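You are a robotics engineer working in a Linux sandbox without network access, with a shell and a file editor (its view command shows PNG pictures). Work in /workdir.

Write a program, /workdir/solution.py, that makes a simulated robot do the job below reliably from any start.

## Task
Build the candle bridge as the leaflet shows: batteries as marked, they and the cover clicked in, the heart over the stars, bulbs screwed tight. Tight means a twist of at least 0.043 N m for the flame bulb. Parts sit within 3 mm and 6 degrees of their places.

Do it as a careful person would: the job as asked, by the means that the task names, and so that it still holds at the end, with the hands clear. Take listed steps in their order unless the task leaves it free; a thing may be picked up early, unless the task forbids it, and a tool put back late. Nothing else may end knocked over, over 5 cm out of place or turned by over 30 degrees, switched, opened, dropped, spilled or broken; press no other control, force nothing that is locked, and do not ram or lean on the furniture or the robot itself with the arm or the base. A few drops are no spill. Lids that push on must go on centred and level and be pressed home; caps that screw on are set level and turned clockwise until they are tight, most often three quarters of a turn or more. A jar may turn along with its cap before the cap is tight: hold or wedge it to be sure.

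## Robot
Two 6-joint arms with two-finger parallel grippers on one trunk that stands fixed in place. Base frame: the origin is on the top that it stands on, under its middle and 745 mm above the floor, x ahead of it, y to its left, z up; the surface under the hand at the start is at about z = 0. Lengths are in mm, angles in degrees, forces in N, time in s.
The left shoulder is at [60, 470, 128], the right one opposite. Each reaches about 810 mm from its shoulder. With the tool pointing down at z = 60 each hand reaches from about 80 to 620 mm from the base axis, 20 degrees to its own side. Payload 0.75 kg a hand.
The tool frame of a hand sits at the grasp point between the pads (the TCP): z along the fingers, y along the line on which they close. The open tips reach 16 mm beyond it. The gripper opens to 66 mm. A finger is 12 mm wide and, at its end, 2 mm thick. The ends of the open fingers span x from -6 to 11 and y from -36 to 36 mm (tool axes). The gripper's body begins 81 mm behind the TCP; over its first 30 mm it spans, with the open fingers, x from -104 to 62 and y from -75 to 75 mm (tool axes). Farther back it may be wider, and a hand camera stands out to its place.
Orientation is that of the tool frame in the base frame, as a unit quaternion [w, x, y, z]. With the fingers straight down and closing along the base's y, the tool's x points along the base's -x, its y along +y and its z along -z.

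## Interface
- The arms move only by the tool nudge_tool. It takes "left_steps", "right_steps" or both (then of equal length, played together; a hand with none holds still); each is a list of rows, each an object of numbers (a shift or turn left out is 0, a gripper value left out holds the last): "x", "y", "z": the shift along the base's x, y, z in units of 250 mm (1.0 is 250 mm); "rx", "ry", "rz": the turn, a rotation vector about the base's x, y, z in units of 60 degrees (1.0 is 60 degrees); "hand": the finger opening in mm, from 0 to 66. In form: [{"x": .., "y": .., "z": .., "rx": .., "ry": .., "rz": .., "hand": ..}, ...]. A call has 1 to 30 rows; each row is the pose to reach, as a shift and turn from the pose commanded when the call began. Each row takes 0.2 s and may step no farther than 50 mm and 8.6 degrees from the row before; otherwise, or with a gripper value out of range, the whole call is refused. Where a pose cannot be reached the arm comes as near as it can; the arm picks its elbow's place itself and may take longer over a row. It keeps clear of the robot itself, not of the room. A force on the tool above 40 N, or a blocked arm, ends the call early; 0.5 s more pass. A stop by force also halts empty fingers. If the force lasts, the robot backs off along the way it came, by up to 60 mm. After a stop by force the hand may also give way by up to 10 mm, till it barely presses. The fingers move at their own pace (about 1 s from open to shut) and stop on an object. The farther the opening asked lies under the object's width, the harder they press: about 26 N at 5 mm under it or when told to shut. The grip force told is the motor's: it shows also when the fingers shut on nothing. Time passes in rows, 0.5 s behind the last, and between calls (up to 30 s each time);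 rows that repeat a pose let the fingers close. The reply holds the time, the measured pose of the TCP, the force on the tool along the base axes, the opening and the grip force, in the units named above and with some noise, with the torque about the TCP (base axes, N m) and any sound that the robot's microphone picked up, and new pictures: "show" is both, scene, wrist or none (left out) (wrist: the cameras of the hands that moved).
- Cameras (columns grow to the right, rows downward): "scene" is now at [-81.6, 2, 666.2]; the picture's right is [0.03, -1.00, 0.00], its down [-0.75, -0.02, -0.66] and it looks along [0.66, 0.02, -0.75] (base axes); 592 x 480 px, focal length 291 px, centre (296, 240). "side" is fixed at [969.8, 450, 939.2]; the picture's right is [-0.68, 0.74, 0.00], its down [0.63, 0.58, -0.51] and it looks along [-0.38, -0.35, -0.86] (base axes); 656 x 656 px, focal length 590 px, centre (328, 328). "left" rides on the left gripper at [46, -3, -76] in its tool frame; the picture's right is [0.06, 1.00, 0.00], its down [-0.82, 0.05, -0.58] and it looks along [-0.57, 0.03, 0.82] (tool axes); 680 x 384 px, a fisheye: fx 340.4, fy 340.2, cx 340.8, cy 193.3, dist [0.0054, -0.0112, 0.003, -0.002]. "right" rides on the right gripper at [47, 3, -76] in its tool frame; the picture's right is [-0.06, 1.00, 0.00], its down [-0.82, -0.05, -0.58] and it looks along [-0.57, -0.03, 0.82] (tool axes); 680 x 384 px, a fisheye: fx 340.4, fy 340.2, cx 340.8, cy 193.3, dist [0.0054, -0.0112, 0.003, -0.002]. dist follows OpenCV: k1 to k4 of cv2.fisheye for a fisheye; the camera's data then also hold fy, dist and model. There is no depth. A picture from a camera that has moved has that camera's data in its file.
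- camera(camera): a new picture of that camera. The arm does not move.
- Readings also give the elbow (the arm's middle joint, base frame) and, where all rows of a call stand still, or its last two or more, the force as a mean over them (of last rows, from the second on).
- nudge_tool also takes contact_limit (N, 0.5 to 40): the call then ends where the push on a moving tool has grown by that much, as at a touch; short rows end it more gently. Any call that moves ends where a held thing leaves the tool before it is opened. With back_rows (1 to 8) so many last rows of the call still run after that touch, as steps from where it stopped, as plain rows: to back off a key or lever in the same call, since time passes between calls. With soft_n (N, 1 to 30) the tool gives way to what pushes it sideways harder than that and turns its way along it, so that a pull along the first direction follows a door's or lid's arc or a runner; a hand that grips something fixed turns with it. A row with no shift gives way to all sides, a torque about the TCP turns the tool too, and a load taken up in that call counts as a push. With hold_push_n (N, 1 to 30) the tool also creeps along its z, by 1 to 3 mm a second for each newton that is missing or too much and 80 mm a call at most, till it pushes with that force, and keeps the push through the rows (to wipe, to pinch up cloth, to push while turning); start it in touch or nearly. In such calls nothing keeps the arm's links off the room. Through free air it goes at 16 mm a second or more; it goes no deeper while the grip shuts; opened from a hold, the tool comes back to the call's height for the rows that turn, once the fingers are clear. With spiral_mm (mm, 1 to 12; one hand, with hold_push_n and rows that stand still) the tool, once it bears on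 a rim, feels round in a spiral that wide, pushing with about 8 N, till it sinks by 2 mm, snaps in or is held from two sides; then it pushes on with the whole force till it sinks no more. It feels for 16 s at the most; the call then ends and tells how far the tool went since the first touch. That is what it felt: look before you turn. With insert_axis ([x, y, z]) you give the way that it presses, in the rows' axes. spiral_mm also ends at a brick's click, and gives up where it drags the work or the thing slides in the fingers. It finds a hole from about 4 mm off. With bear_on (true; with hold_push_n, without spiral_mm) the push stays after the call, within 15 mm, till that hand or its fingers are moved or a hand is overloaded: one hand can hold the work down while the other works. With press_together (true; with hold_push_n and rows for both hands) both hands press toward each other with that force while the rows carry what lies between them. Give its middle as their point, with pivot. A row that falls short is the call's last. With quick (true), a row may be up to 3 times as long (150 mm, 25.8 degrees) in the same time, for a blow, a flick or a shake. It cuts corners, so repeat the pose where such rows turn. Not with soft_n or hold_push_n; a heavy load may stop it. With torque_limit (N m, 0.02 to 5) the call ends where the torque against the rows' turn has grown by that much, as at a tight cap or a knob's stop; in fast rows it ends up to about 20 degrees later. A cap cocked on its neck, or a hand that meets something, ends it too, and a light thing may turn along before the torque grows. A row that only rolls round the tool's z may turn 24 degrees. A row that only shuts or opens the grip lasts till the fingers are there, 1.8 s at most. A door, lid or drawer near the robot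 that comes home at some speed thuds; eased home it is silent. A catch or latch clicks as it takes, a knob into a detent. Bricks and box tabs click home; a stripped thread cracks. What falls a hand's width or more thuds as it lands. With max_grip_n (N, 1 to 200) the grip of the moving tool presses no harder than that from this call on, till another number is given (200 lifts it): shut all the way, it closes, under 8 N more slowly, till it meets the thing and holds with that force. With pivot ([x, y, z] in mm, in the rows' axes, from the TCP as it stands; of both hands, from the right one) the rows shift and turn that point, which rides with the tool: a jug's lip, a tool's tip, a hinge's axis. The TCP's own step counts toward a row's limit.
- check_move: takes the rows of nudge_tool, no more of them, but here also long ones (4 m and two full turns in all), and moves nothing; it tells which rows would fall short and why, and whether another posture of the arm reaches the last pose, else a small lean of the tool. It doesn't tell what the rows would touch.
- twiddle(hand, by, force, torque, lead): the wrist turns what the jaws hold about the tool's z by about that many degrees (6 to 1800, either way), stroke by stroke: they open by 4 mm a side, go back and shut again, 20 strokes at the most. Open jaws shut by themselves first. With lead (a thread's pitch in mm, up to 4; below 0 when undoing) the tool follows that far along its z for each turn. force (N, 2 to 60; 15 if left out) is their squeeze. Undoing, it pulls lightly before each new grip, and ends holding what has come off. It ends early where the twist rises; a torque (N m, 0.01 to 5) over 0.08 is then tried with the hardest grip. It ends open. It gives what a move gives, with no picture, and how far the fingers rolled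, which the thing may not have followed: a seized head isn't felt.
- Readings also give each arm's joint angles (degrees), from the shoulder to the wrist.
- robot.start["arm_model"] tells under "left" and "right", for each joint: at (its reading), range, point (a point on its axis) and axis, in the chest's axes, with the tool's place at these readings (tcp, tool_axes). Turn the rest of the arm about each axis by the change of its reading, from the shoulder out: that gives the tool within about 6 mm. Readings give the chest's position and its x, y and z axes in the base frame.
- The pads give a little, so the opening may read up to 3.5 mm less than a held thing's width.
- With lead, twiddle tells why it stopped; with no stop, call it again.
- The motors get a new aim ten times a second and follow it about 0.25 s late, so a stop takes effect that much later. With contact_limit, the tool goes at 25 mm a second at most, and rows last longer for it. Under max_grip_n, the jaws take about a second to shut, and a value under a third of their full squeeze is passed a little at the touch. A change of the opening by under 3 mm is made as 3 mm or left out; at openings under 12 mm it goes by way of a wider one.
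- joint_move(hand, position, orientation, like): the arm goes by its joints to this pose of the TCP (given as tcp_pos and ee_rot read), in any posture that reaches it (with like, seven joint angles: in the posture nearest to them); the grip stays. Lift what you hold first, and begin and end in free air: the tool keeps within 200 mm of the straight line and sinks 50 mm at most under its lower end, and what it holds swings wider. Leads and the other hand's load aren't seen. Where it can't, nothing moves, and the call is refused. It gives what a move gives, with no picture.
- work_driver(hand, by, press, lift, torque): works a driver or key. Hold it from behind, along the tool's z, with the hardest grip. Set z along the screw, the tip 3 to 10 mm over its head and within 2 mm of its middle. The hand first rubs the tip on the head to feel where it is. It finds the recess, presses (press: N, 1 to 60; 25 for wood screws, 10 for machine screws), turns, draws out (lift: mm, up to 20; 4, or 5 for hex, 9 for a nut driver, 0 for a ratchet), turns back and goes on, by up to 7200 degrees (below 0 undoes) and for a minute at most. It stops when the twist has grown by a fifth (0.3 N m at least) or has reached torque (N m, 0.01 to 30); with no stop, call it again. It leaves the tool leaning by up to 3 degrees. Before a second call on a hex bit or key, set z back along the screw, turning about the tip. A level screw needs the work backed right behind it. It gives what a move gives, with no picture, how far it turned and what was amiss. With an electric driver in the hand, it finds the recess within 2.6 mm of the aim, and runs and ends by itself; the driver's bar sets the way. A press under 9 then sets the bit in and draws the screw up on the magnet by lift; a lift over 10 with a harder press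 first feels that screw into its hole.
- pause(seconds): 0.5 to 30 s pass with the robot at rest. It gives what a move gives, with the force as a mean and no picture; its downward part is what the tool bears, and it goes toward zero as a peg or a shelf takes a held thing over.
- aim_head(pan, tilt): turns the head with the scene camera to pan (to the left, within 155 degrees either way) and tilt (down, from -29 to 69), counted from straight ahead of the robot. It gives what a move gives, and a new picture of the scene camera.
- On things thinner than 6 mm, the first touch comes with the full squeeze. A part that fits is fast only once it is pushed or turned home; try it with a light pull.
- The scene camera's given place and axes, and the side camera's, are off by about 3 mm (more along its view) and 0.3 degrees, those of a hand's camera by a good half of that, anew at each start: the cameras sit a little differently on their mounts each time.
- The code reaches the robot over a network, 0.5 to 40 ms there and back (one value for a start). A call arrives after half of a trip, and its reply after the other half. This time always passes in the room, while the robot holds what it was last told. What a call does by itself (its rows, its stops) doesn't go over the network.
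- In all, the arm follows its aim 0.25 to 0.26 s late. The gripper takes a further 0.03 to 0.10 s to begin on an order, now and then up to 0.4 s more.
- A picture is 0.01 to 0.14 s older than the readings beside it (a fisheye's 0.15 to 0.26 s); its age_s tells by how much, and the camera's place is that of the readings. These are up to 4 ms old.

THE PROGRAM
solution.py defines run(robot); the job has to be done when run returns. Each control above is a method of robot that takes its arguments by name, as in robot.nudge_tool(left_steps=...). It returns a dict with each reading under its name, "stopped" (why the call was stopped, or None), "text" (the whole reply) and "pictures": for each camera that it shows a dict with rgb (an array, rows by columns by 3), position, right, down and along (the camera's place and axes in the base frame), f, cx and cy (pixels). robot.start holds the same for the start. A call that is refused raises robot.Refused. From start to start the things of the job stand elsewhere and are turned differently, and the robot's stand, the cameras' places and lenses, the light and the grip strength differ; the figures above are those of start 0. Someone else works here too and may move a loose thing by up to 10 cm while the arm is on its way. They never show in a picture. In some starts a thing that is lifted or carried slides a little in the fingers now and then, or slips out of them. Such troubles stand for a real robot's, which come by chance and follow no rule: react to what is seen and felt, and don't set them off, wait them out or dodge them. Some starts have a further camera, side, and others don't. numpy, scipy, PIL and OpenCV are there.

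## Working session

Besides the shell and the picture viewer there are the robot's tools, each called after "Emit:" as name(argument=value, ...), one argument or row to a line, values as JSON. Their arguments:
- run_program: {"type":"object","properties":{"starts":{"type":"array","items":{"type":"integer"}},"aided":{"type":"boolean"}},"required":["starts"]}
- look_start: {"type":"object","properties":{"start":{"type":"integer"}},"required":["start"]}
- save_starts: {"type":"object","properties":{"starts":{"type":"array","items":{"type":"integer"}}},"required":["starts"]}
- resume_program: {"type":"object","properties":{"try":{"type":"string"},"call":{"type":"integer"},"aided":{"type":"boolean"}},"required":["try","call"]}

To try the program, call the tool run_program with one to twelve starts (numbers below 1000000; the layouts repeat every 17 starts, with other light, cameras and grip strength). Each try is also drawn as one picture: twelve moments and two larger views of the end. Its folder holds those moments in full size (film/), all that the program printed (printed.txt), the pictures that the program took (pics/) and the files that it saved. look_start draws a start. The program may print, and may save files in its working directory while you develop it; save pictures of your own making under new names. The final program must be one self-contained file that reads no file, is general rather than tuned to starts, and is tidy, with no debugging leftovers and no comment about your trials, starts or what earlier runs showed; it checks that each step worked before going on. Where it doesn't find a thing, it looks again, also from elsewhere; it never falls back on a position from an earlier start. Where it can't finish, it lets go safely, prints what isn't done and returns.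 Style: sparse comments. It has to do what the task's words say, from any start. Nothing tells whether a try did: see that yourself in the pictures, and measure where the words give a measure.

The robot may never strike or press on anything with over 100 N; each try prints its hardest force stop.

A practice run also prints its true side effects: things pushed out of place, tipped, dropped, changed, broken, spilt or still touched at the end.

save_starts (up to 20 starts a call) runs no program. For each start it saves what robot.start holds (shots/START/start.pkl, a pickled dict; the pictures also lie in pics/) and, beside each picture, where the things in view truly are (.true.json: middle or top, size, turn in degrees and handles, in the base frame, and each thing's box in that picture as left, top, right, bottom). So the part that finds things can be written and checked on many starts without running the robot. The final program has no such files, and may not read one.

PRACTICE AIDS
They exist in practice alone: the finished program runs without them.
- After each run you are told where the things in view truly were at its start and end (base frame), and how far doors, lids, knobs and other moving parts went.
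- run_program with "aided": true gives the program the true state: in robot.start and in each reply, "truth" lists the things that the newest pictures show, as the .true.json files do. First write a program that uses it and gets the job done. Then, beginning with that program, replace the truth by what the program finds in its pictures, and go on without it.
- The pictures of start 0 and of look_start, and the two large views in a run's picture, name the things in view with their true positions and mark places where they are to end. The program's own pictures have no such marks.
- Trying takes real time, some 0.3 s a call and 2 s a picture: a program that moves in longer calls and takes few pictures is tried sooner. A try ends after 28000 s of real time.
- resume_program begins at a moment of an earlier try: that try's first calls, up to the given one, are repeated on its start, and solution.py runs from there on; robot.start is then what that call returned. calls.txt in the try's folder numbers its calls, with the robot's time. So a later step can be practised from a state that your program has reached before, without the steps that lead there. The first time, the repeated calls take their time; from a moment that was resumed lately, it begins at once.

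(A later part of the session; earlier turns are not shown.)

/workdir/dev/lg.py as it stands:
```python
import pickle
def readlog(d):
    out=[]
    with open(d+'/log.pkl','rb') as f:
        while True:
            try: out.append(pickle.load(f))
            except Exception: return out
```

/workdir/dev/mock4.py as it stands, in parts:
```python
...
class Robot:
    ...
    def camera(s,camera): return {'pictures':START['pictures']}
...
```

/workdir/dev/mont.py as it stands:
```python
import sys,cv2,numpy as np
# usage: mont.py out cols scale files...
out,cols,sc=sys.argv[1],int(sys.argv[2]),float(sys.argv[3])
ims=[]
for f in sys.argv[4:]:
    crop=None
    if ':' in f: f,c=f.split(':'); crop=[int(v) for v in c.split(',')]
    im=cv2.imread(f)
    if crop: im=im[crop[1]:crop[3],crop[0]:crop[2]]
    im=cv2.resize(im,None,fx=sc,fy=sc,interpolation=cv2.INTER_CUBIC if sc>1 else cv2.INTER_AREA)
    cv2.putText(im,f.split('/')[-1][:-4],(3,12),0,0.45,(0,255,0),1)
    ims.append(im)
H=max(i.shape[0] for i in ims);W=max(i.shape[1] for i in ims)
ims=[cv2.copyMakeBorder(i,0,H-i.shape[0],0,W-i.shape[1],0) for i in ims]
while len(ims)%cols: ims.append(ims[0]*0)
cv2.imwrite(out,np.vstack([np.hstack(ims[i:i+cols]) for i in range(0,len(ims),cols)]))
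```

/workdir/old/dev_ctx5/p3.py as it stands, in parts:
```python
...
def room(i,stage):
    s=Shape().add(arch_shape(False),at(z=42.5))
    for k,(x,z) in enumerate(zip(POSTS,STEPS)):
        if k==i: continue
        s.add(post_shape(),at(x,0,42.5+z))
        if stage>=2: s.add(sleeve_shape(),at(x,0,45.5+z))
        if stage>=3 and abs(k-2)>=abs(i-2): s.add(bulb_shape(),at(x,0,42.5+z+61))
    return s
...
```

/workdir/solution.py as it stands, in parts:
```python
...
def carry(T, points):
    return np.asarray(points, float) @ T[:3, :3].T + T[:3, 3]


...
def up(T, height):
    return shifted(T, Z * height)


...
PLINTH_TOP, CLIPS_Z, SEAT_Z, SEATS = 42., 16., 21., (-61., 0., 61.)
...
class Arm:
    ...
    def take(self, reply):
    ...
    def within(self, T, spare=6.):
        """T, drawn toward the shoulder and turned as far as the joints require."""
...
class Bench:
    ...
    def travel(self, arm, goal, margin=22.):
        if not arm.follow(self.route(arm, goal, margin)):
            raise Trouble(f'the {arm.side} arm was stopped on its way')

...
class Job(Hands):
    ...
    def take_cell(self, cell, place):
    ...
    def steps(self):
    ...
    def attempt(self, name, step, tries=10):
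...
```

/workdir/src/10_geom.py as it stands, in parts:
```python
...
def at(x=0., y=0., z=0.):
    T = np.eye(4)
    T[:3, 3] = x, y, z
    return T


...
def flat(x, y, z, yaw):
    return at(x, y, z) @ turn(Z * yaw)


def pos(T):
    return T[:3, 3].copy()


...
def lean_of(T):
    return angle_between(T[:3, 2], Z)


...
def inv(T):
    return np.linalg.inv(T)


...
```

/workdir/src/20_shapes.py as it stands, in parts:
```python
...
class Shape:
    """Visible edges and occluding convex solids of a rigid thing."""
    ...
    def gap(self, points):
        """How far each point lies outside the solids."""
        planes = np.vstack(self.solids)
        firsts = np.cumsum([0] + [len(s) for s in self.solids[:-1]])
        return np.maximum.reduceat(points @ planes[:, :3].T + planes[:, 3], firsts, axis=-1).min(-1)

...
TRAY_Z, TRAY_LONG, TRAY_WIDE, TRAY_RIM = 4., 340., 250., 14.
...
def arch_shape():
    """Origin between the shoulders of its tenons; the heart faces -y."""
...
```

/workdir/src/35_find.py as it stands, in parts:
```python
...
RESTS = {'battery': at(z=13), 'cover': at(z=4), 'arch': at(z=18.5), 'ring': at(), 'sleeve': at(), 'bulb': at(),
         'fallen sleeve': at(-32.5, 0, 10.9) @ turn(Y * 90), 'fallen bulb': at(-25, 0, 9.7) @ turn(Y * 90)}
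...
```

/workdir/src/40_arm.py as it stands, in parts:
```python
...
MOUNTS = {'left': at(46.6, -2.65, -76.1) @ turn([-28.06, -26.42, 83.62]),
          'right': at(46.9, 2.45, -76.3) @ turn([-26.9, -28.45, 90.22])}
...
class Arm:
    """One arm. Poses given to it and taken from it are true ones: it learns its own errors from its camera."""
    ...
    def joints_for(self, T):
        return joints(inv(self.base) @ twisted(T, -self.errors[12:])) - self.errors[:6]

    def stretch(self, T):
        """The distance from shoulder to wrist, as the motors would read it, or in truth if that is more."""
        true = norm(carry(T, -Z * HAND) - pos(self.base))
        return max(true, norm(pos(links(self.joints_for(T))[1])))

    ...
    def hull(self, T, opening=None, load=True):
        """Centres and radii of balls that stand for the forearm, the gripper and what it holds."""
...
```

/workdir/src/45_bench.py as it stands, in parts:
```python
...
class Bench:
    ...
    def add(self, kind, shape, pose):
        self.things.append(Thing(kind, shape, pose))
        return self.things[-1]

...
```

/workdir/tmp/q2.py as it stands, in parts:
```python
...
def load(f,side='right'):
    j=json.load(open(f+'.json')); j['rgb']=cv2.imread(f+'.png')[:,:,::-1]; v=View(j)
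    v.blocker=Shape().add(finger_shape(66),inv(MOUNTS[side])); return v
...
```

View /workdir/tmp/a.png

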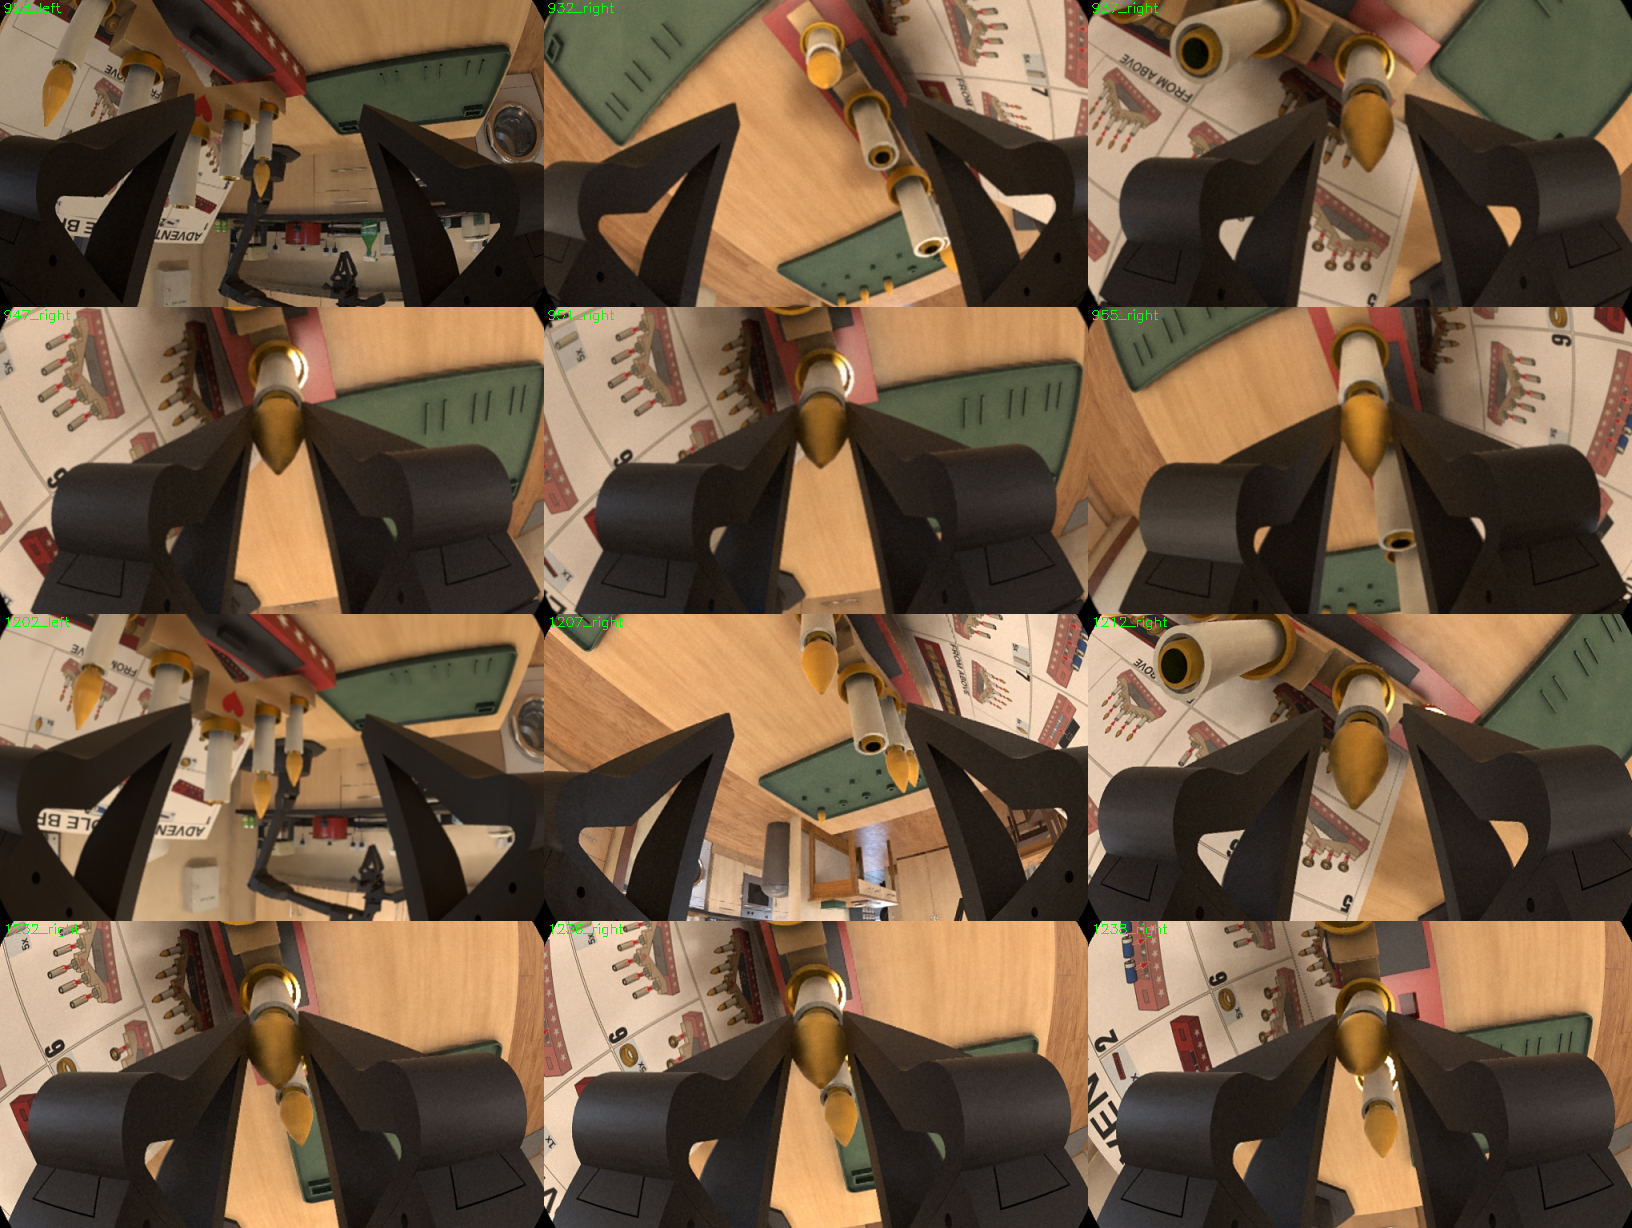

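View /workdir/tmp/b.png

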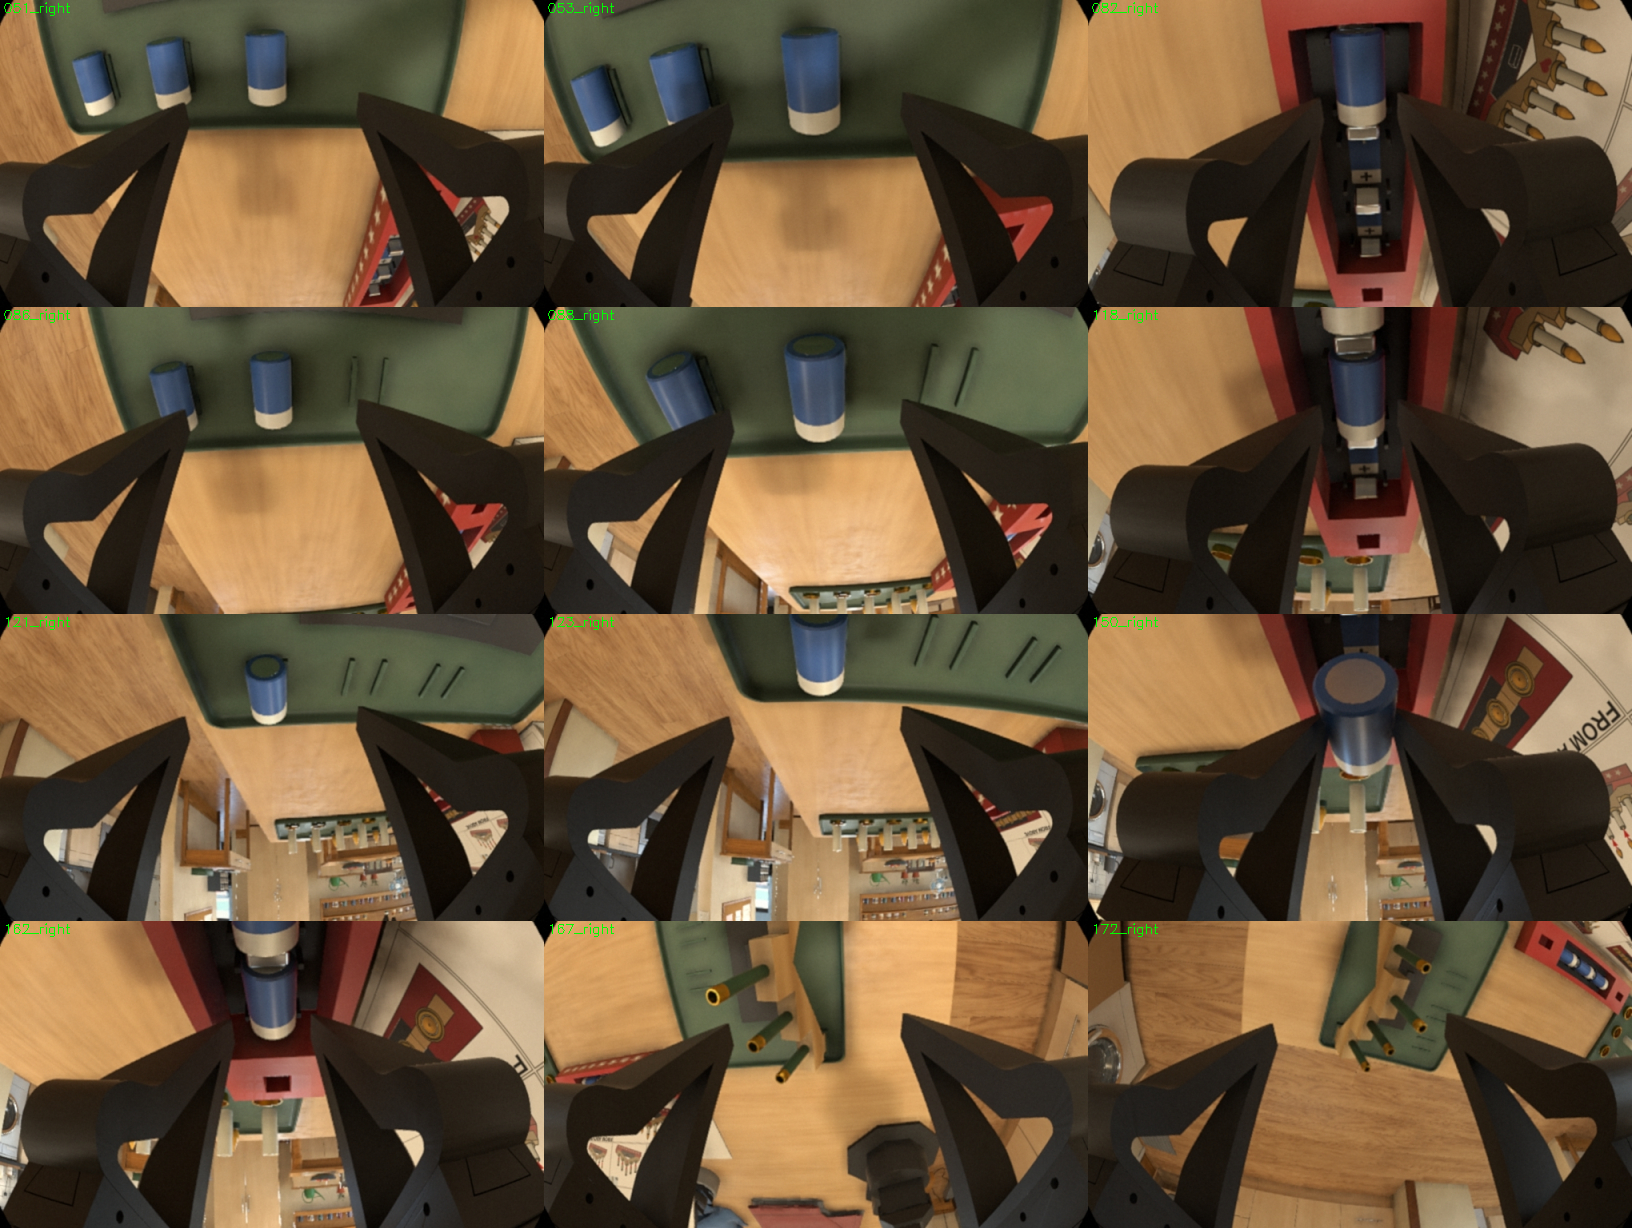

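```bash
cd /workdir; sed -n 108,156p runs/048_start114/calls.txt | tr '\n' ';'; echo; cat runs/048_start114/pics/123_right.json; echo; python3 dev/mont.py tmp/a.png 2 2 runs/048_start114/film/04_125s.png:290,130,592,400 runs/048_start114/film/05_159s.png:290,130,592,400 runs/048_start114/film/06_224s.png:290,130,592,400 runs/048_start114/film/07_288s.png:290,130,592,400; ls runs/048_start114/pics | grep png | sort -n | awk -F_ '$1>80 && $1<170' | tr '\n' ' '; sed -n 25,200p dev/mock.py
```

```text
108 174.3 s nudge_tool;109 175.4 s nudge_tool;110 176.6 s nudge_tool;111 177.7 s nudge_tool;112 178.9 s nudge_tool;113 180.0 s nudge_tool;114 182.2 s nudge_tool;115 183.3 s nudge_tool;116 184.4 s nudge_tool;117 185.6 s nudge_tool;118 186.7 s nudge_tool;119 187.9 s nudge_tool;120 189.0 s nudge_tool;121 190.5 s nudge_tool;122 192.3 s nudge_tool;123 197.1 s nudge_tool;124 200.2 s nudge_tool;125 200.2 s camera;126 202.2 s nudge_tool;127 202.2 s camera;128 203.8 s nudge_tool;129 205.0 s nudge_tool;130 207.3 s nudge_tool;131 208.9 s nudge_tool;132 210.4 s nudge_tool;133 211.2 s joint_move;134 212.9 s nudge_tool;135 215.3 s nudge_tool;136 215.3 s camera;137 220.7 s nudge_tool;138 223.8 s nudge_tool;139 225.8 s nudge_tool;140 225.8 s camera;141 230.9 s nudge_tool;142 235.4 s nudge_tool;143 236.6 s nudge_tool;144 236.6 s camera;145 240.5 s nudge_tool;146 240.6 s camera;147 242.7 s nudge_tool;148 242.8 s camera;149 246.4 s nudge_tool;150 246.5 s camera;151 248.8 s nudge_tool;152 248.8 s camera;153 254.8 s nudge_tool;154 254.8 s camera;155 258.6 s nudge_tool;156 258.6 s camera;
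{"position": [603.5, -278.4, 121.4], "right": [-0.9962, 0.0847, 0.0202], "down": [0.0505, 0.3725, 0.9267], "along": [0.0709, 0.9242, -0.3754], "f": 340.4, "cx": 340.8, "cy": 193.3, "fy": 340.2, "dist": [0.0054, -0.0112, 0.003, -0.002], "model": "fisheye", "age_s": 0.23}
082_right.png 086_right.png 088_right.png 102_right.png 104_right.png 118_right.png 121_right.png 123_right.png 150_right.png 152_right.png 162_right.png 167_right.png     w=who(2,2)
    if 'check_thread' in w and S.pop('shift',0): s.pose=up(pose,7); S['turn']=0; note('OUT')
    if V or s.seen<25: note('seen',w,s.seen)
Fit.__init__=finit
G['contrast']=lambda v,m,T,a,b:(note('hidden',who()) if min(v.clear(carry(inv(v.pose)@T,p)).mean() for p in(a,b))<.9 else None,1.)[1]
def put(a,T): a.q=a.joints_for(T); a.command=T
def follow(a,poses):
    job=S['job']; S['rows']+=len(poses)+5
    if not all(a.reaches(T,-5) for T in poses): note('UNREACH',who(2,3),max(a.stretch(T) for T in poses).__round__(),a.joints_for(poses[-1]))
    w=who(2,3)
    if w.startswith('travel'):
        c=job.clearance(a,poses)
        if a.held and a.held.kind in('cover','arch','battery'): note(a.held.kind+' z',max(T[2,3] for T in poses).round(),'c',c.min().round())
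        if V or c.min()<3 or 'face' in w and c[-1]<25: note('clear',w,'%.0f end %.0f'%(c.min(),c[-1]),*(['stretch %.0f'%a.stretch(poses[-1]),a.joints_for(poses[-1])] if V else []))
    put(a,poses[-1]); return True
def fingers(a,o,**k):
    if o==0:
        f=sys._getframe(1).f_locals; o=f.get('width',19.4)-1
    a.opening=o
def bear(a,T,force,rows=3):
    if force>=8: a.snapped=True
    return True
def roll(a,x):
    a.q=a.q+np.r_[0,0,0,0,0,x]; S['rows']+=5+abs(x)/8
    if abs(a.q[5])>174: note('ROLL LIMIT',a.q[5].round())
    if a.opening<21:
        S['turn']+=x
        if '-o' in sys.argv and not S.get('out'): S['out']=1; S['shift']=1
Arm.follow=follow; Arm.settle=lambda a,T,*x,**k:put(a,T); Arm.fingers=fingers; Arm.bear=bear; Arm.roll=roll; Arm.rest=lambda a:None
Arm.find_fingertips=lambda a:None; Arm.twist=property(lambda a:.14 if S['turn']>1080 else .035)
def spot(j,kind,shape,view=None):
    old=[t for t in j.things if t.kind==kind]
    return old[0].pose if old else shifted(S['L'][{'plinth':'P','left tray':'L','right tray':'R','leaflet':'F'}[kind]],(DX*(kind=='plinth'),0,0))
Hands.spot=spot
def search(j,arm,t):
    t.put(None,flat(*pos(t.pose)[:2],0,rng.uniform(0,360))@RESTS.get('fallen '+t.kind,RESTS.get(t.kind))); t.askew=True; note('found',pos(t.pose))
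Hands.search=search
_choose=Bench.choose
def choose(j,arm,*a,**k):
    r=_choose(j,arm,*a,**k); w=who(2,1)
    if w not in('overlook','peer'): note(w[:6],list(r.keywords.values()) if isinstance(r,partial) else (pos(r) if np.ndim(r)==2 else r))
    return r
Bench.choose=choose
_stroke=Job.stroke
def stroke(j,arm,length,free):
    if free>=THREAD-181: note(arm.side,'stroke',round(length),'tilt',round(180-lean_of(arm.pose)))
    return _stroke(j,arm,length,free)
Job.stroke=stroke
for n in map(int,sys.argv[1].split(',')):
    rng=np.random.default_rng(n+100*SEED); S.update(L=L[n],rows=0,notes=[],turn=0); job=S['job']=Job(Robot()); print('=== layout',n); t0=time.time(); line_=''
    for a in job.arms: a.errors[:6]=rng.normal(size=6)*[1,.6,.8,2,1.5,1.5]; a.covariance*=.01
    for name,step in job.steps():
        S['notes']=[]; S['turn']=0; S['out']=0
        if '-f' in sys.argv and name.split()[0] in('battery','sleeve','bulb'):
            kind,i=name.split(); t=job.cells[int(i)-1] if kind=='battery' else job.parts[kind][int(i)-1]
            while True:
                p=pos(t.pose)+(pos(job.plinth.pose)-pos(t.pose))*rng.uniform(0,1)+rng.normal(size=3)*30
                T=flat(*p[:2],job.ground(t,p),rng.uniform(0,360))@RESTS[kind if kind=='battery' else 'fallen '+kind]
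                pts=carry(T,np.vstack(t.shape.corners))
                if job.obstacles(job.left,[t],pts,50).gap(pts).min()>0 and p[0]>340: break
            t.put(None,T); t.askew=True; note('FELL',p[:2])
        if '-q' in sys.argv and name.startswith(('tight','last')): continue
        ok=job.attempt(name,step,3)
        if not ok and '-f' in sys.argv:
            note('FAILED'); ok=True; t.put(job.arch,at(POSTS[int(i)-1],0,STEPS[int(i)-1]+(3 if kind=='sleeve' else 64))) if kind!='battery' else t.put(job.plinth,at(z=21)); job.left.held=None
        if V: print(name,':','\n    '.join(S['notes']))
        elif S['notes']: line_+=' | '+name.replace('tightening bulb','screw').replace('battery','cell')+': '+'; '.join(S['notes']).replace('dress ','')
        if not ok: line_+=' FAILED '+name; break
        if name==os.environ.get('UNTIL'): break
    job.finish(); print(line_,'| %.0f s, cpu %.0f'%(S['rows']*.2,time.time()-t0))
```

View /workdir/tmp/a.png

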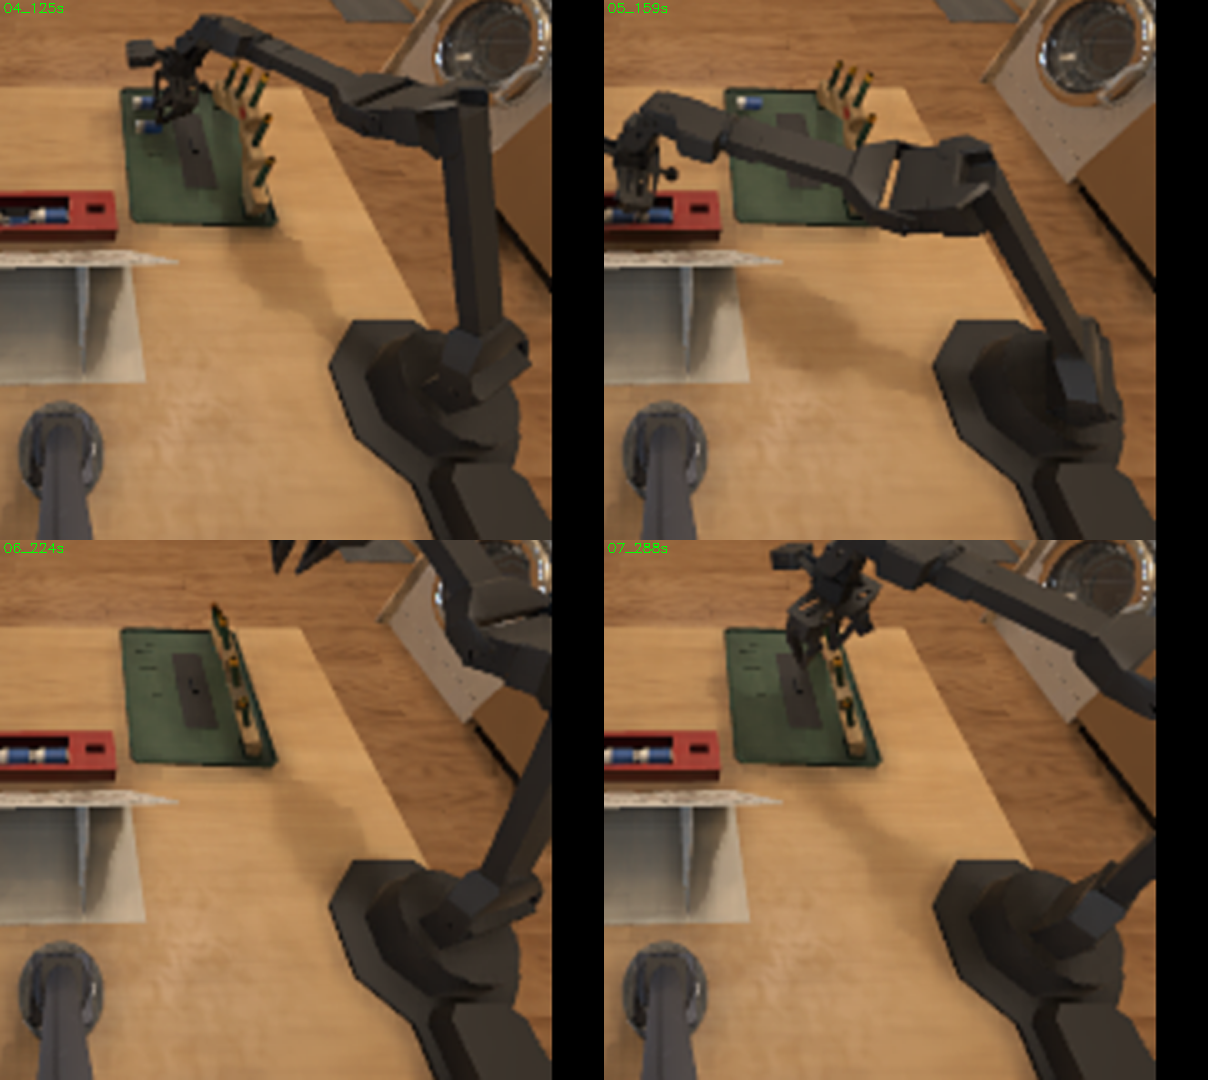

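```bash
cd /workdir; cat > dev/c114.py <<'P'
import sys; sys.path.insert(0,'/workdir/dev')
from tools import *
START=pickle.load(open('/workdir/shots/0/start.pkl','rb'))
class R: 
    start=START
Arm.rest=lambda a:None
b=Bench(R()); arm=b.right
def tool(f):
    j=json.load(open(f)); u,_,v=np.linalg.svd(np.c_[j['right'],j['down'],j['along']]); T=at(*j['position']); T[:3,:3]=u@v
    return T@inv(MOUNTS['right'])
for run,(x,y,yaw) in {'048_start114':(488,-335,178),'048_start115':(493,-326,180),'048_start116':(482,-353,177),'048_start120':(487,-345,182),'048_start111':(464,-334,178),'048_start121':(478,-337,180)}.items():
    A=flat(x,y,TRAY_Z,yaw)@RESTS['arch']; room=Shape().add(arch_shape(),A)
    fs=sorted(glob.glob(f'/workdir/runs/{run}/pics/*_right.json'),key=lambda f:int(os.path.basename(f).split('_')[0]))[:16]
    print(run)
    for f in fs:
        T=tool(f)
        if T[1,3]<-150 and T[2,3]<140 and T[1,3]>-260:
            out=[]
            for d in (0,17,35):
                pts,r=arm.hull(T@at(z=d),42); g=room.gap(pts)-r; k=g.argmin(); out.append('%.0f(%s)'%(g[k],'arm%d'%k if r[k] else 'hand'))
            print('  ',os.path.basename(f),pos(T).round(),'tilt %.0f'%(180-lean_of(T)),'stretch %.0f %.0f'%(arm.stretch(T),arm.stretch(T@at(z=35))),arm.joints_for(T).round(),out)
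P
python3 dev/c114.py
```

```text
048_start114
   051_right.json [ 464. -186.  119.] tilt 0 stretch 529 517 [ 35.  29.  70.  -0.  81. -53.] ['73(hand)', '73(hand)', '73(hand)']
   053_right.json [ 468. -176.   66.] tilt 0 stretch 521 513 [ 36.  33.  73.  -0.  74. -50.] ['83(hand)', '76(arm5)', '69(arm5)']
   086_right.json [ 538. -203.  114.] tilt 3 stretch 576 566 [ 28.  42.  47.   3.  90. -58.] ['57(hand)', '55(hand)', '52(arm5)']
   088_right.json [ 540. -190.   63.] tilt 15 stretch 546 543 [ 25.  40.  63.  15.  72. -65.] ['31(arm6)', '26(arm5)', '24(arm5)']
   121_right.json [ 604. -247.   99.] tilt 31 stretch 576 573 [ 12.  47.  47.  31.  81. -78.] ['3(hand)', '-2(hand)', '-0(hand)']
   123_right.json [ 609. -198.   83.] tilt 33 stretch 581 582 [ 17.  50.  44.  32.  75. -77.] ['23(arm5)', '10(arm5)', '-3(arm5)']
048_start115
   086_right.json [ 464. -171.  119.] tilt 0 stretch 537 526 [ 37.  31.  66.  -0.  83. -54.] ['80(hand)', '80(hand)', '80(hand)']
   089_right.json [ 466. -168.   68.] tilt 0 stretch 524 516 [ 37.  33.  72.  -0.  75. -55.] ['83(hand)', '77(arm5)', '70(arm5)']
   126_right.json [ 533. -189.  119.] tilt 8 stretch 571 563 [ 28.  40.  50.   8.  87. -64.] ['54(hand)', '53(hand)', '52(arm6)']
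   128_right.json [ 538. -176.   69.] tilt 10 stretch 563 558 [ 28.  43.  55.  10.  78. -66.] ['43(arm5)', '37(arm5)', '40(arm5)']
   166_right.json [ 594. -203.  111.] tilt 20 stretch 573 572 [ 22.  43.  49.  15.  75. -47.] ['29(hand)', '35(hand)', '35(arm6)']
   169_right.json [ 607. -188.   66.] tilt 26 stretch 594 594 [ 19.  56.  34.  25.  82. -75.] ['10(arm3)', '-1(arm4)', '-14(arm4)']
048_start116
   047_right.json [ 468. -208.  119.] tilt 0 stretch 520 509 [ 33.  27.  73.  -0.  80. -54.] ['69(hand)', '69(hand)', '70(hand)']
   049_right.json [ 471. -191.   66.] tilt 1 stretch 513 505 [ 34.  31.  76.  -1.  72. -50.] ['86(hand)', '77(arm5)', '72(arm5)']
   086_right.json [ 538. -207.  116.] tilt 3 stretch 574 564 [ 30.  41.  49.  -3.  89. -55.] ['76(hand)', '68(arm5)', '62(arm4)']
   089_right.json [ 538. -202.   63.] tilt 8 stretch 544 540 [ 27.  39.  63.   6.  72. -59.] ['44(arm5)', '47(arm5)', '49(arm4)']
   124_right.json [ 605. -251.  105.] tilt 26 stretch 574 572 [ 14.  45.  48.  25.  79. -74.] ['18(hand)', '15(hand)', '18(hand)']
   127_right.json [ 606. -217.   59.] tilt 24 stretch 575 575 [ 18.  49.  48.  23.  73. -71.] ['18(arm5)', '5(arm5)', '-2(arm4)']
048_start120
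   046_right.json [ 454. -190.  118.] tilt 0 stretch 519 507 [ 35.  26.  73.   0.  80. -56.] ['81(hand)', '81(hand)', '81(hand)']
   048_right.json [ 459. -184.   66.] tilt 5 stretch 509 501 [ 38.  31.  77.  -5.  72. -60.] ['91(hand)', '88(arm5)', '80(arm4)']
   080_right.json [ 524. -187.  117.] tilt 7 stretch 576 565 [ 34.  42.  48.  -7.  91. -62.] ['89(arm4)', '87(arm4)', '85(hand)']
   082_right.json [ 527. -184.   59.] tilt 4 stretch 550 545 [ 31.  40.  61.   2.  75. -68.] ['68(arm5)', '66(arm5)', '60(arm4)']
   125_right.json [ 592. -232.   84.] tilt 25 stretch 575 572 [ 16.  47.  48.  25.  80. -84.] ['10(hand)', '12(hand)', '11(arm5)']
   127_right.json [ 594. -194.   52.] tilt 20 stretch 585 584 [ 21.  53.  41.  19.  79. -80.] ['13(arm5)', '2(arm4)', '2(arm4)']
048_start111
   088_right.json [ 440. -183.  119.] tilt 0 stretch 512 500 [ 37.  25.  76.   0.  79. -51.] ['75(hand)', '75(hand)', '75(hand)']
   090_right.json [ 442. -174.   67.] tilt 1 stretch 502 493 [ 37.  29.  79.   1.  71. -49.] ['82(arm6)', '81(arm5)', '67(arm5)']
   119_right.json [ 510. -192.  120.] tilt 3 stretch 566 555 [ 31.  38.  53.   2.  90. -56.] ['67(hand)', '67(hand)', '61(arm5)']
   121_right.json [ 516. -185.   66.] tilt 9 stretch 543 537 [ 29.  38.  64.   9.  75. -59.] ['46(arm5)', '37(arm5)', '36(arm4)']
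   160_right.json [ 579. -226.  117.] tilt 22 stretch 575 569 [ 18.  43.  48.  21.  83. -70.] ['35(hand)', '25(hand)', '24(hand)']
   162_right.json [ 586. -201.   67.] tilt 26 stretch 568 568 [ 19.  47.  52.  25.  74. -73.] ['25(arm5)', '12(arm5)', '7(arm4)']
048_start121
   046_right.json [ 446. -184.  118.] tilt 0 stretch 515 503 [ 37.  26.  75.  -0.  79. -53.] ['78(hand)', '78(hand)', '78(hand)']
   048_right.json [ 451. -171.   68.] tilt 1 stretch 508 500 [ 37.  30.  77.   0.  72. -52.] ['89(hand)', '81(arm5)', '76(arm5)']
   078_right.json [ 521. -186.  117.] tilt 2 stretch 569 559 [ 31.  40.  51.   1.  88. -58.] ['74(hand)', '71(arm5)', '63(arm4)']
   080_right.json [ 523. -182.   65.] tilt 9 stretch 545 541 [ 29.  39.  63.   8.  73. -61.] ['45(arm5)', '47(arm5)', '49(arm5)']
   120_right.json [ 593. -223.  114.] tilt 25 stretch 577 574 [ 17.  44.  47.  24.  80. -75.] ['27(hand)', '22(hand)', '24(hand)']
   122_right.json [ 593. -197.   65.] tilt 27 stretch 571 572 [ 19.  48.  50.  26.  73. -76.] ['21(arm5)', '8(arm5)', '2(arm4)']
```

```bash
cd /workdir; cat > tmp/expG.py <<'P'


class _Spy:
    def __init__(s, robot): s.robot, s.on, s.job, s.n = robot, False, None, 0; s.start, s.Refused = robot.start, robot.Refused
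    def __getattr__(s, name):
        def call(**k):
            import sys
            r = getattr(s.robot, name)(**k)
            if s.on and name == 'nudge_tool':
                f, who = sys._getframe(1), []
                while f and len(who) < 4: who.append(f.f_code.co_name); f = f.f_back
                c = s.robot.camera(camera='scene'); t = [x for x in c['truth'] if 'arch' in str(x)]
                arm = s.job.right; arm.take(r); pts, rad = arm.hull(arm.pose); g = Shape().add(s.job.arch.shape, s.job.arch.pose).gap(pts) - rad; k = g.argmin()
                gh = g[rad == 0]
                print('<'.join(who[1:]), pos(arm.pose).round(), 'tilt %.0f st %.0f arm %.0f(%d) hand %.0f' % (180 - lean_of(arm.pose), arm.stretch(arm.pose), g[rad > 0].min(), g[rad > 0].argmin(), gh.min()), carry(inv(arm.pose), pts[rad == 0][gh.argmin()]).round(), [x.get('middle') for x in t])
            return r
        return call
def run(robot):
    spy = _Spy(robot); job = spy.job = Job(spy)
    for name, step in job.steps():
        if name == 'battery 3':
            print('arch prior', pos(job.arch.pose).round()); spy.on = True
            job.take_cell(job.cells[2], flat(SEATS[2], 0, SEAT_Z, job.marks[2]))
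            job.travel(job.right, job.right.within(up(job.plinth.pose @ flat(SEATS[2], 0, SEAT_Z, job.marks[2]) @ inv(job.cells[2].place), 35) @ at(z=-24)), 17.)
            return
        job.attempt(name, step)
P
cat old/solution_048.py tmp/expG.py > solution.py; python3 -m py_compile solution.py; python3 -c "
import json;print(json.load(open('/workdir/shots/0/pics/000_scene.true.json')))" 2>/dev/null | head -c 600
```

```text
{'time_s': 0.0, 'things': [{'name': 'candle plinth', 'centre': [472.0, 70.0, 21.0], 'size': [336.0, 76.0, 42.0], 'yaw': 94.0, 'tilt': 0, 'foot_top_z': [0.0, 42.0], 'box': [217, 229, 337, 261]}, {'name': 'stepped arch', 'centre': [475.0, -346.0, 101.0], 'size': [310.0, 24.0, 193.0], 'yaw': -179.0, 'tilt': 0, 'foot_top_z': [4.0, 197.0], 'box': [411, 190, 446, 293]}, {'name': 'drip ring', 'centre': [590.0, 308.0, 10.0], 'size': [36.0, 36.0, 12.0], 'yaw': 90.0, 'tilt': 0, 'foot_top_z': [4.0, 16.0], 'box': [200, 213, 212, 223]}, {'name': 'candle sleeve', 'centre': [590.0, 383.0, 37.0], 'size': [22.
```

Emit:
run_program(
  starts=[114,115],
  aided=true,
)

```text
start 114: the program ran to its end; ended at 200 s after 137 calls; force stops 0; side effects: bridge cell1 is still touched; picture: runs/049_start114/film.png
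truly, at the start (base frame, mm): candle plinth middle [462.0, 80.0, 21.0], turned 83.0 degrees; stepped arch middle [488.0, -335.0, 101.0], turned 178.0 degrees; drip ring middle [596.0, 325.0, 10.0], turned 89.0 degrees; candle sleeve middle [598.0, 400.0, 37.0], turned 89.0 degrees; drip ring middle [532.0, 326.0, 10.0], turned 89.0 degrees; candle sleeve middle [534.0, 401.0, 37.0], turned 89.0 degrees; drip ring middle [468.0, 327.0, 10.0], turned 89.0 degrees; candle sleeve middle [470.0, 402.0, 37.0], turned 89.0 degrees; drip ring middle [404.0, 329.0, 10.0], turned 89.0 degrees; candle sleeve middle [406.0, 404.0, 37.0], turned 89.0 degrees; drip ring middle [340.0, 330.0, 10.0], turned 89.0 degrees; candle sleeve middle [342.0, 405.0, 37.0], turned 89.0 degrees; blue battery middle [609.0, -179.0, 17.0], turned 88.0 degrees; blue battery middle [539.0, -177.0, 17.0], turned 88.0 degrees; blue battery middle [469.0, -175.0, 17.0], turned 88.0 degrees; battery cover middle [490.0, -259.0, 15.0], turned 178.0 degrees
truly, at the end (base frame, mm): candle plinth middle [327.0, 89.0, 21.0], turned 90.0 degrees; stepped arch middle [488.0, -303.0, 97.0], turned 178.0 degrees; drip ring middle [596.0, 325.0, 10.0], turned 89.0 degrees; candle sleeve middle [598.0, 400.0, 37.0], turned 89.0 degrees; drip ring middle [532.0, 326.0, 10.0], turned 89.0 degrees; candle sleeve middle [534.0, 401.0, 37.0], turned 89.0 degrees; drip ring middle [468.0, 327.0, 10.0], turned 89.0 degrees; candle sleeve middle [470.0, 402.0, 37.0], turned 89.0 degrees; drip ring middle [404.0, 329.0, 10.0], turned 89.0 degrees; candle sleeve middle [406.0, 404.0, 37.0], turned 89.0 degrees; drip ring middle [340.0, 330.0, 10.0], turned 89.0 degrees; candle sleeve middle [342.0, 405.0, 37.0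], turned 89.0 degrees; blue battery middle [326.0, 138.0, 74.0], turned 91.0 degrees; blue battery middle [327.0, 89.0, 21.0], turned 90.0 degrees; blue battery middle [328.0, 28.0, 21.0], turned 91.0 degrees; battery cover middle [490.0, -259.0, 15.0], turned 178.0 degrees
arch prior [ 484. -337.   22.]
follow<travel<overlook [ 602. -238.  101.] tilt 32 st 576 arm 18(9) hand 5 [ 63.  -4. -75.] [None]
fingers<overlook<locate [ 602. -238.  101.] tilt 32 st 576 arm 18(9) hand 5 [ 63.  -4. -75.] [None]
follow<travel<grasp [ 605. -200.   59.] tilt 36 st 574 arm 2(5) hand 22 [ 63.  13. -97.] [None]
fingers<grasp<take_cell [ 605. -200.   58.] tilt 36 st 574 arm 2(5) hand 22 [ 63.  13. -97.] [None]
settle<grasp<take_cell [ 604. -200.   56.] tilt 36 st 573 arm -0(5) hand 21 [ 63.  13. -97.] [None]
settle<grasp<take_cell [ 605. -204.   58.] tilt 36 st 573 arm 2(5) hand 18 [ 63.  13. -97.] [None]
settle<grasp<take_cell [ 606. -202.   58.] tilt 36 st 573 arm 2(5) hand 20 [ 63.  13. -97.] [None]
follow<glide<go [ 607. -185.   34.] tilt 36 st 575 arm -10(4) hand 37 [ 63. -13. -97.] [None]
settle<grasp<take_cell [ 608. -183.   31.] tilt 36 st 576 arm -13(4) hand 39 [ 63. -13. -97.] [None]
settle<grasp<take_cell [ 606. -182.   30.] tilt 36 st 575 arm -14(4) hand 39 [ 63. -13. -97.] [None]
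fingers<grasp<take_cell [ 606. -182.   29.] tilt 36 st 574 arm -14(4) hand 39 [ 63. -13. -97.] [None]
follow<glide<go [ 606. -182.   63.] tilt 36 st 579 arm 3(5) hand 39 [ 63. -13. -97.] [None]
follow<travel<run [433.  53.  86.] tilt 34 st 573 arm 111(3) hand 267 [ 63.  -4. -97.] [None]
follow<travel<run [321. 129.  85.] tilt 36 st 566 arm 147(3) hand 340 [ 63.  13. -97.] [None]

start 115: the program ran to its end; ended at 179 s after 126 calls; force stops 0; side effects: bridge cell1 is still touched; picture: runs/049_start115/film.png
truly, at the start (base frame, mm): candle plinth middle [470.0, 70.0, 21.0], turned 90.0 degrees; stepped arch middle [493.0, -326.0, 101.0], turned -180.0 degrees; drip ring middle [614.0, 314.0, 10.0], turned 91.0 degrees; candle sleeve middle [612.0, 389.0, 37.0], turned 91.0 degrees; drip ring middle [550.0, 313.0, 10.0], turned 91.0 degrees; candle sleeve middle [548.0, 388.0, 37.0], turned 91.0 degrees; drip ring middle [486.0, 311.0, 10.0], turned 91.0 degrees; candle sleeve middle [484.0, 386.0, 37.0], turned 91.0 degrees; drip ring middle [422.0, 309.0, 10.0], turned 91.0 degrees; candle sleeve middle [420.0, 384.0, 37.0], turned 91.0 degrees; drip ring middle [358.0, 308.0, 10.0], turned 91.0 degrees; candle sleeve middle [356.0, 383.0, 37.0], turned 91.0 degrees; blue battery middle [608.0, -165.0, 17.0], turned 90.0 degrees; blue battery middle [538.0, -166.0, 17.0], turned 90.0 degrees; blue battery middle [468.0, -166.0, 17.0], turned 90.0 degrees; battery cover middle [492.0, -249.0, 15.0], turned -180.0 degrees
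truly, at the end (base frame, mm): candle plinth middle [309.0, 62.0, 21.0], turned 90.0 degrees; stepped arch middle [494.0, -326.0, 101.0], turned -180.0 degrees; drip ring middle [614.0, 314.0, 10.0], turned 91.0 degrees; candle sleeve middle [612.0, 389.0, 37.0], turned 91.0 degrees; drip ring middle [550.0, 313.0, 10.0], turned 91.0 degrees; candle sleeve middle [548.0, 388.0, 37.0], turned 91.0 degrees; drip ring middle [486.0, 311.0, 10.0], turned 91.0 degrees; candle sleeve middle [484.0, 386.0, 37.0], turned 91.0 degrees; drip ring middle [422.0, 309.0, 10.0], turned 91.0 degrees; candle sleeve middle [420.0, 384.0, 37.0], turned 91.0 degrees; drip ring middle [358.0, 308.0, 10.0], turned 91.0 degrees; candle sleeve middle [356.0, 383.0, 37.0], turned 91.0 degrees; blue battery middle [311.0, 115.0, 72.0], turned 90.0 degrees; blue battery middle [309.0, 62.0, 21.0], turned 90.0 degrees; blue battery middle [309.0, 1.0, 21.0], turned 91.0 degrees; battery cover middle [493.0, -249.0, 15.0], turned -180.0 degrees
arch prior [ 490. -323.   22.]
follow<travel<overlook [ 592. -200.  109.] tilt 20 st 573 arm 40(9) hand 30 [ 63. -13. -97.] [None]
fingers<overlook<locate [ 593. -200.  109.] tilt 20 st 573 arm 40(9) hand 30 [ 63. -13. -97.] [None]
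follow<travel<grasp [ 607. -183.   63.] tilt 26 st 595 arm 8(3) hand 31 [ 63.  13. -97.] [None]
fingers<grasp<take_cell [ 607. -183.   64.] tilt 26 st 596 arm 7(3) hand 32 [ 63.  13. -97.] [None]
follow<glide<go [ 607. -170.   30.] tilt 26 st 595 arm -17(4) hand 41 [ 63. -13. -97.] [None]
settle<grasp<take_cell [ 610. -167.   32.] tilt 26 st 596 arm -17(4) hand 44 [ 63. -13. -97.] [None]
settle<grasp<take_cell [ 606. -168.   28.] tilt 26 st 595 arm -19(4) hand 43 [ 63. -13. -97.] [None]
settle<grasp<take_cell [ 608. -167.   33.] tilt 26 st 597 arm -17(4) hand 44 [ 63.  13. -97.] [None]
settle<grasp<take_cell [ 609. -166.   32.] tilt 26 st 597 arm -18(4) hand 45 [ 63.  13. -97.] [None]
settle<grasp<take_cell [ 609. -166.   30.] tilt 26 st 596 arm -19(4) hand 45 [ 63.  13. -97.] [None]
settle<grasp<take_cell [ 609. -166.   30.] tilt 26 st 596 arm -18(4) hand 44 [ 63. -13. -97.] [None]
fingers<grasp<take_cell [ 609. -166.   30.] tilt 26 st 595 arm -18(4) hand 44 [ 63. -13. -97.] [None]
follow<glide<go [ 608. -167.   55.] tilt 26 st 600 arm -4(4) hand 44 [ 63. -13. -97.] [None]
follow<travel<run [423.  39.  82.] tilt 24 st 579 arm 112(3) hand 250 [ 63.  -4. -97.] [None]
follow<travel<run [308. 110.  86.] tilt 26 st 571 arm 154(3) hand 324 [ 63. -13. -97.] [None]
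```

```bash
cd /workdir; cp old/solution_048.py solution.py; F=$(ls runs/049_start114/pics/*_scene.png | sort -t/ -k4 -n | tail -14); echo $F | sed 's#runs/049_start114/pics/##g'; ls runs/049_start114/pics | tail -5; python3 dev/mont.py tmp/a.png 5 2 $(for f in $F; do echo $f:370,120,530,320; done); for f in $F; do python3 -c "
import json,sys,os
p='$f'.replace('.png','.true.json')
print([ (t['centre'],t['tilt']) for t in json.load(open(p))['things'] if 'arch' in t['name']] if os.path.exists(p) else 'no')"; done | tr '\n' ' '
```

```text
132_scene.png 134_scene.png 137_scene.png 140_scene.png 142_scene.png 144_scene.png 146_scene.png 148_scene.png 150_scene.png 152_scene.png 154_scene.png 156_scene.png 158_scene.png 160_scene.png
156_scene.png
158_scene.json
158_scene.png
160_scene.json
160_scene.png
no no no no no no no no no no no no no no 
```

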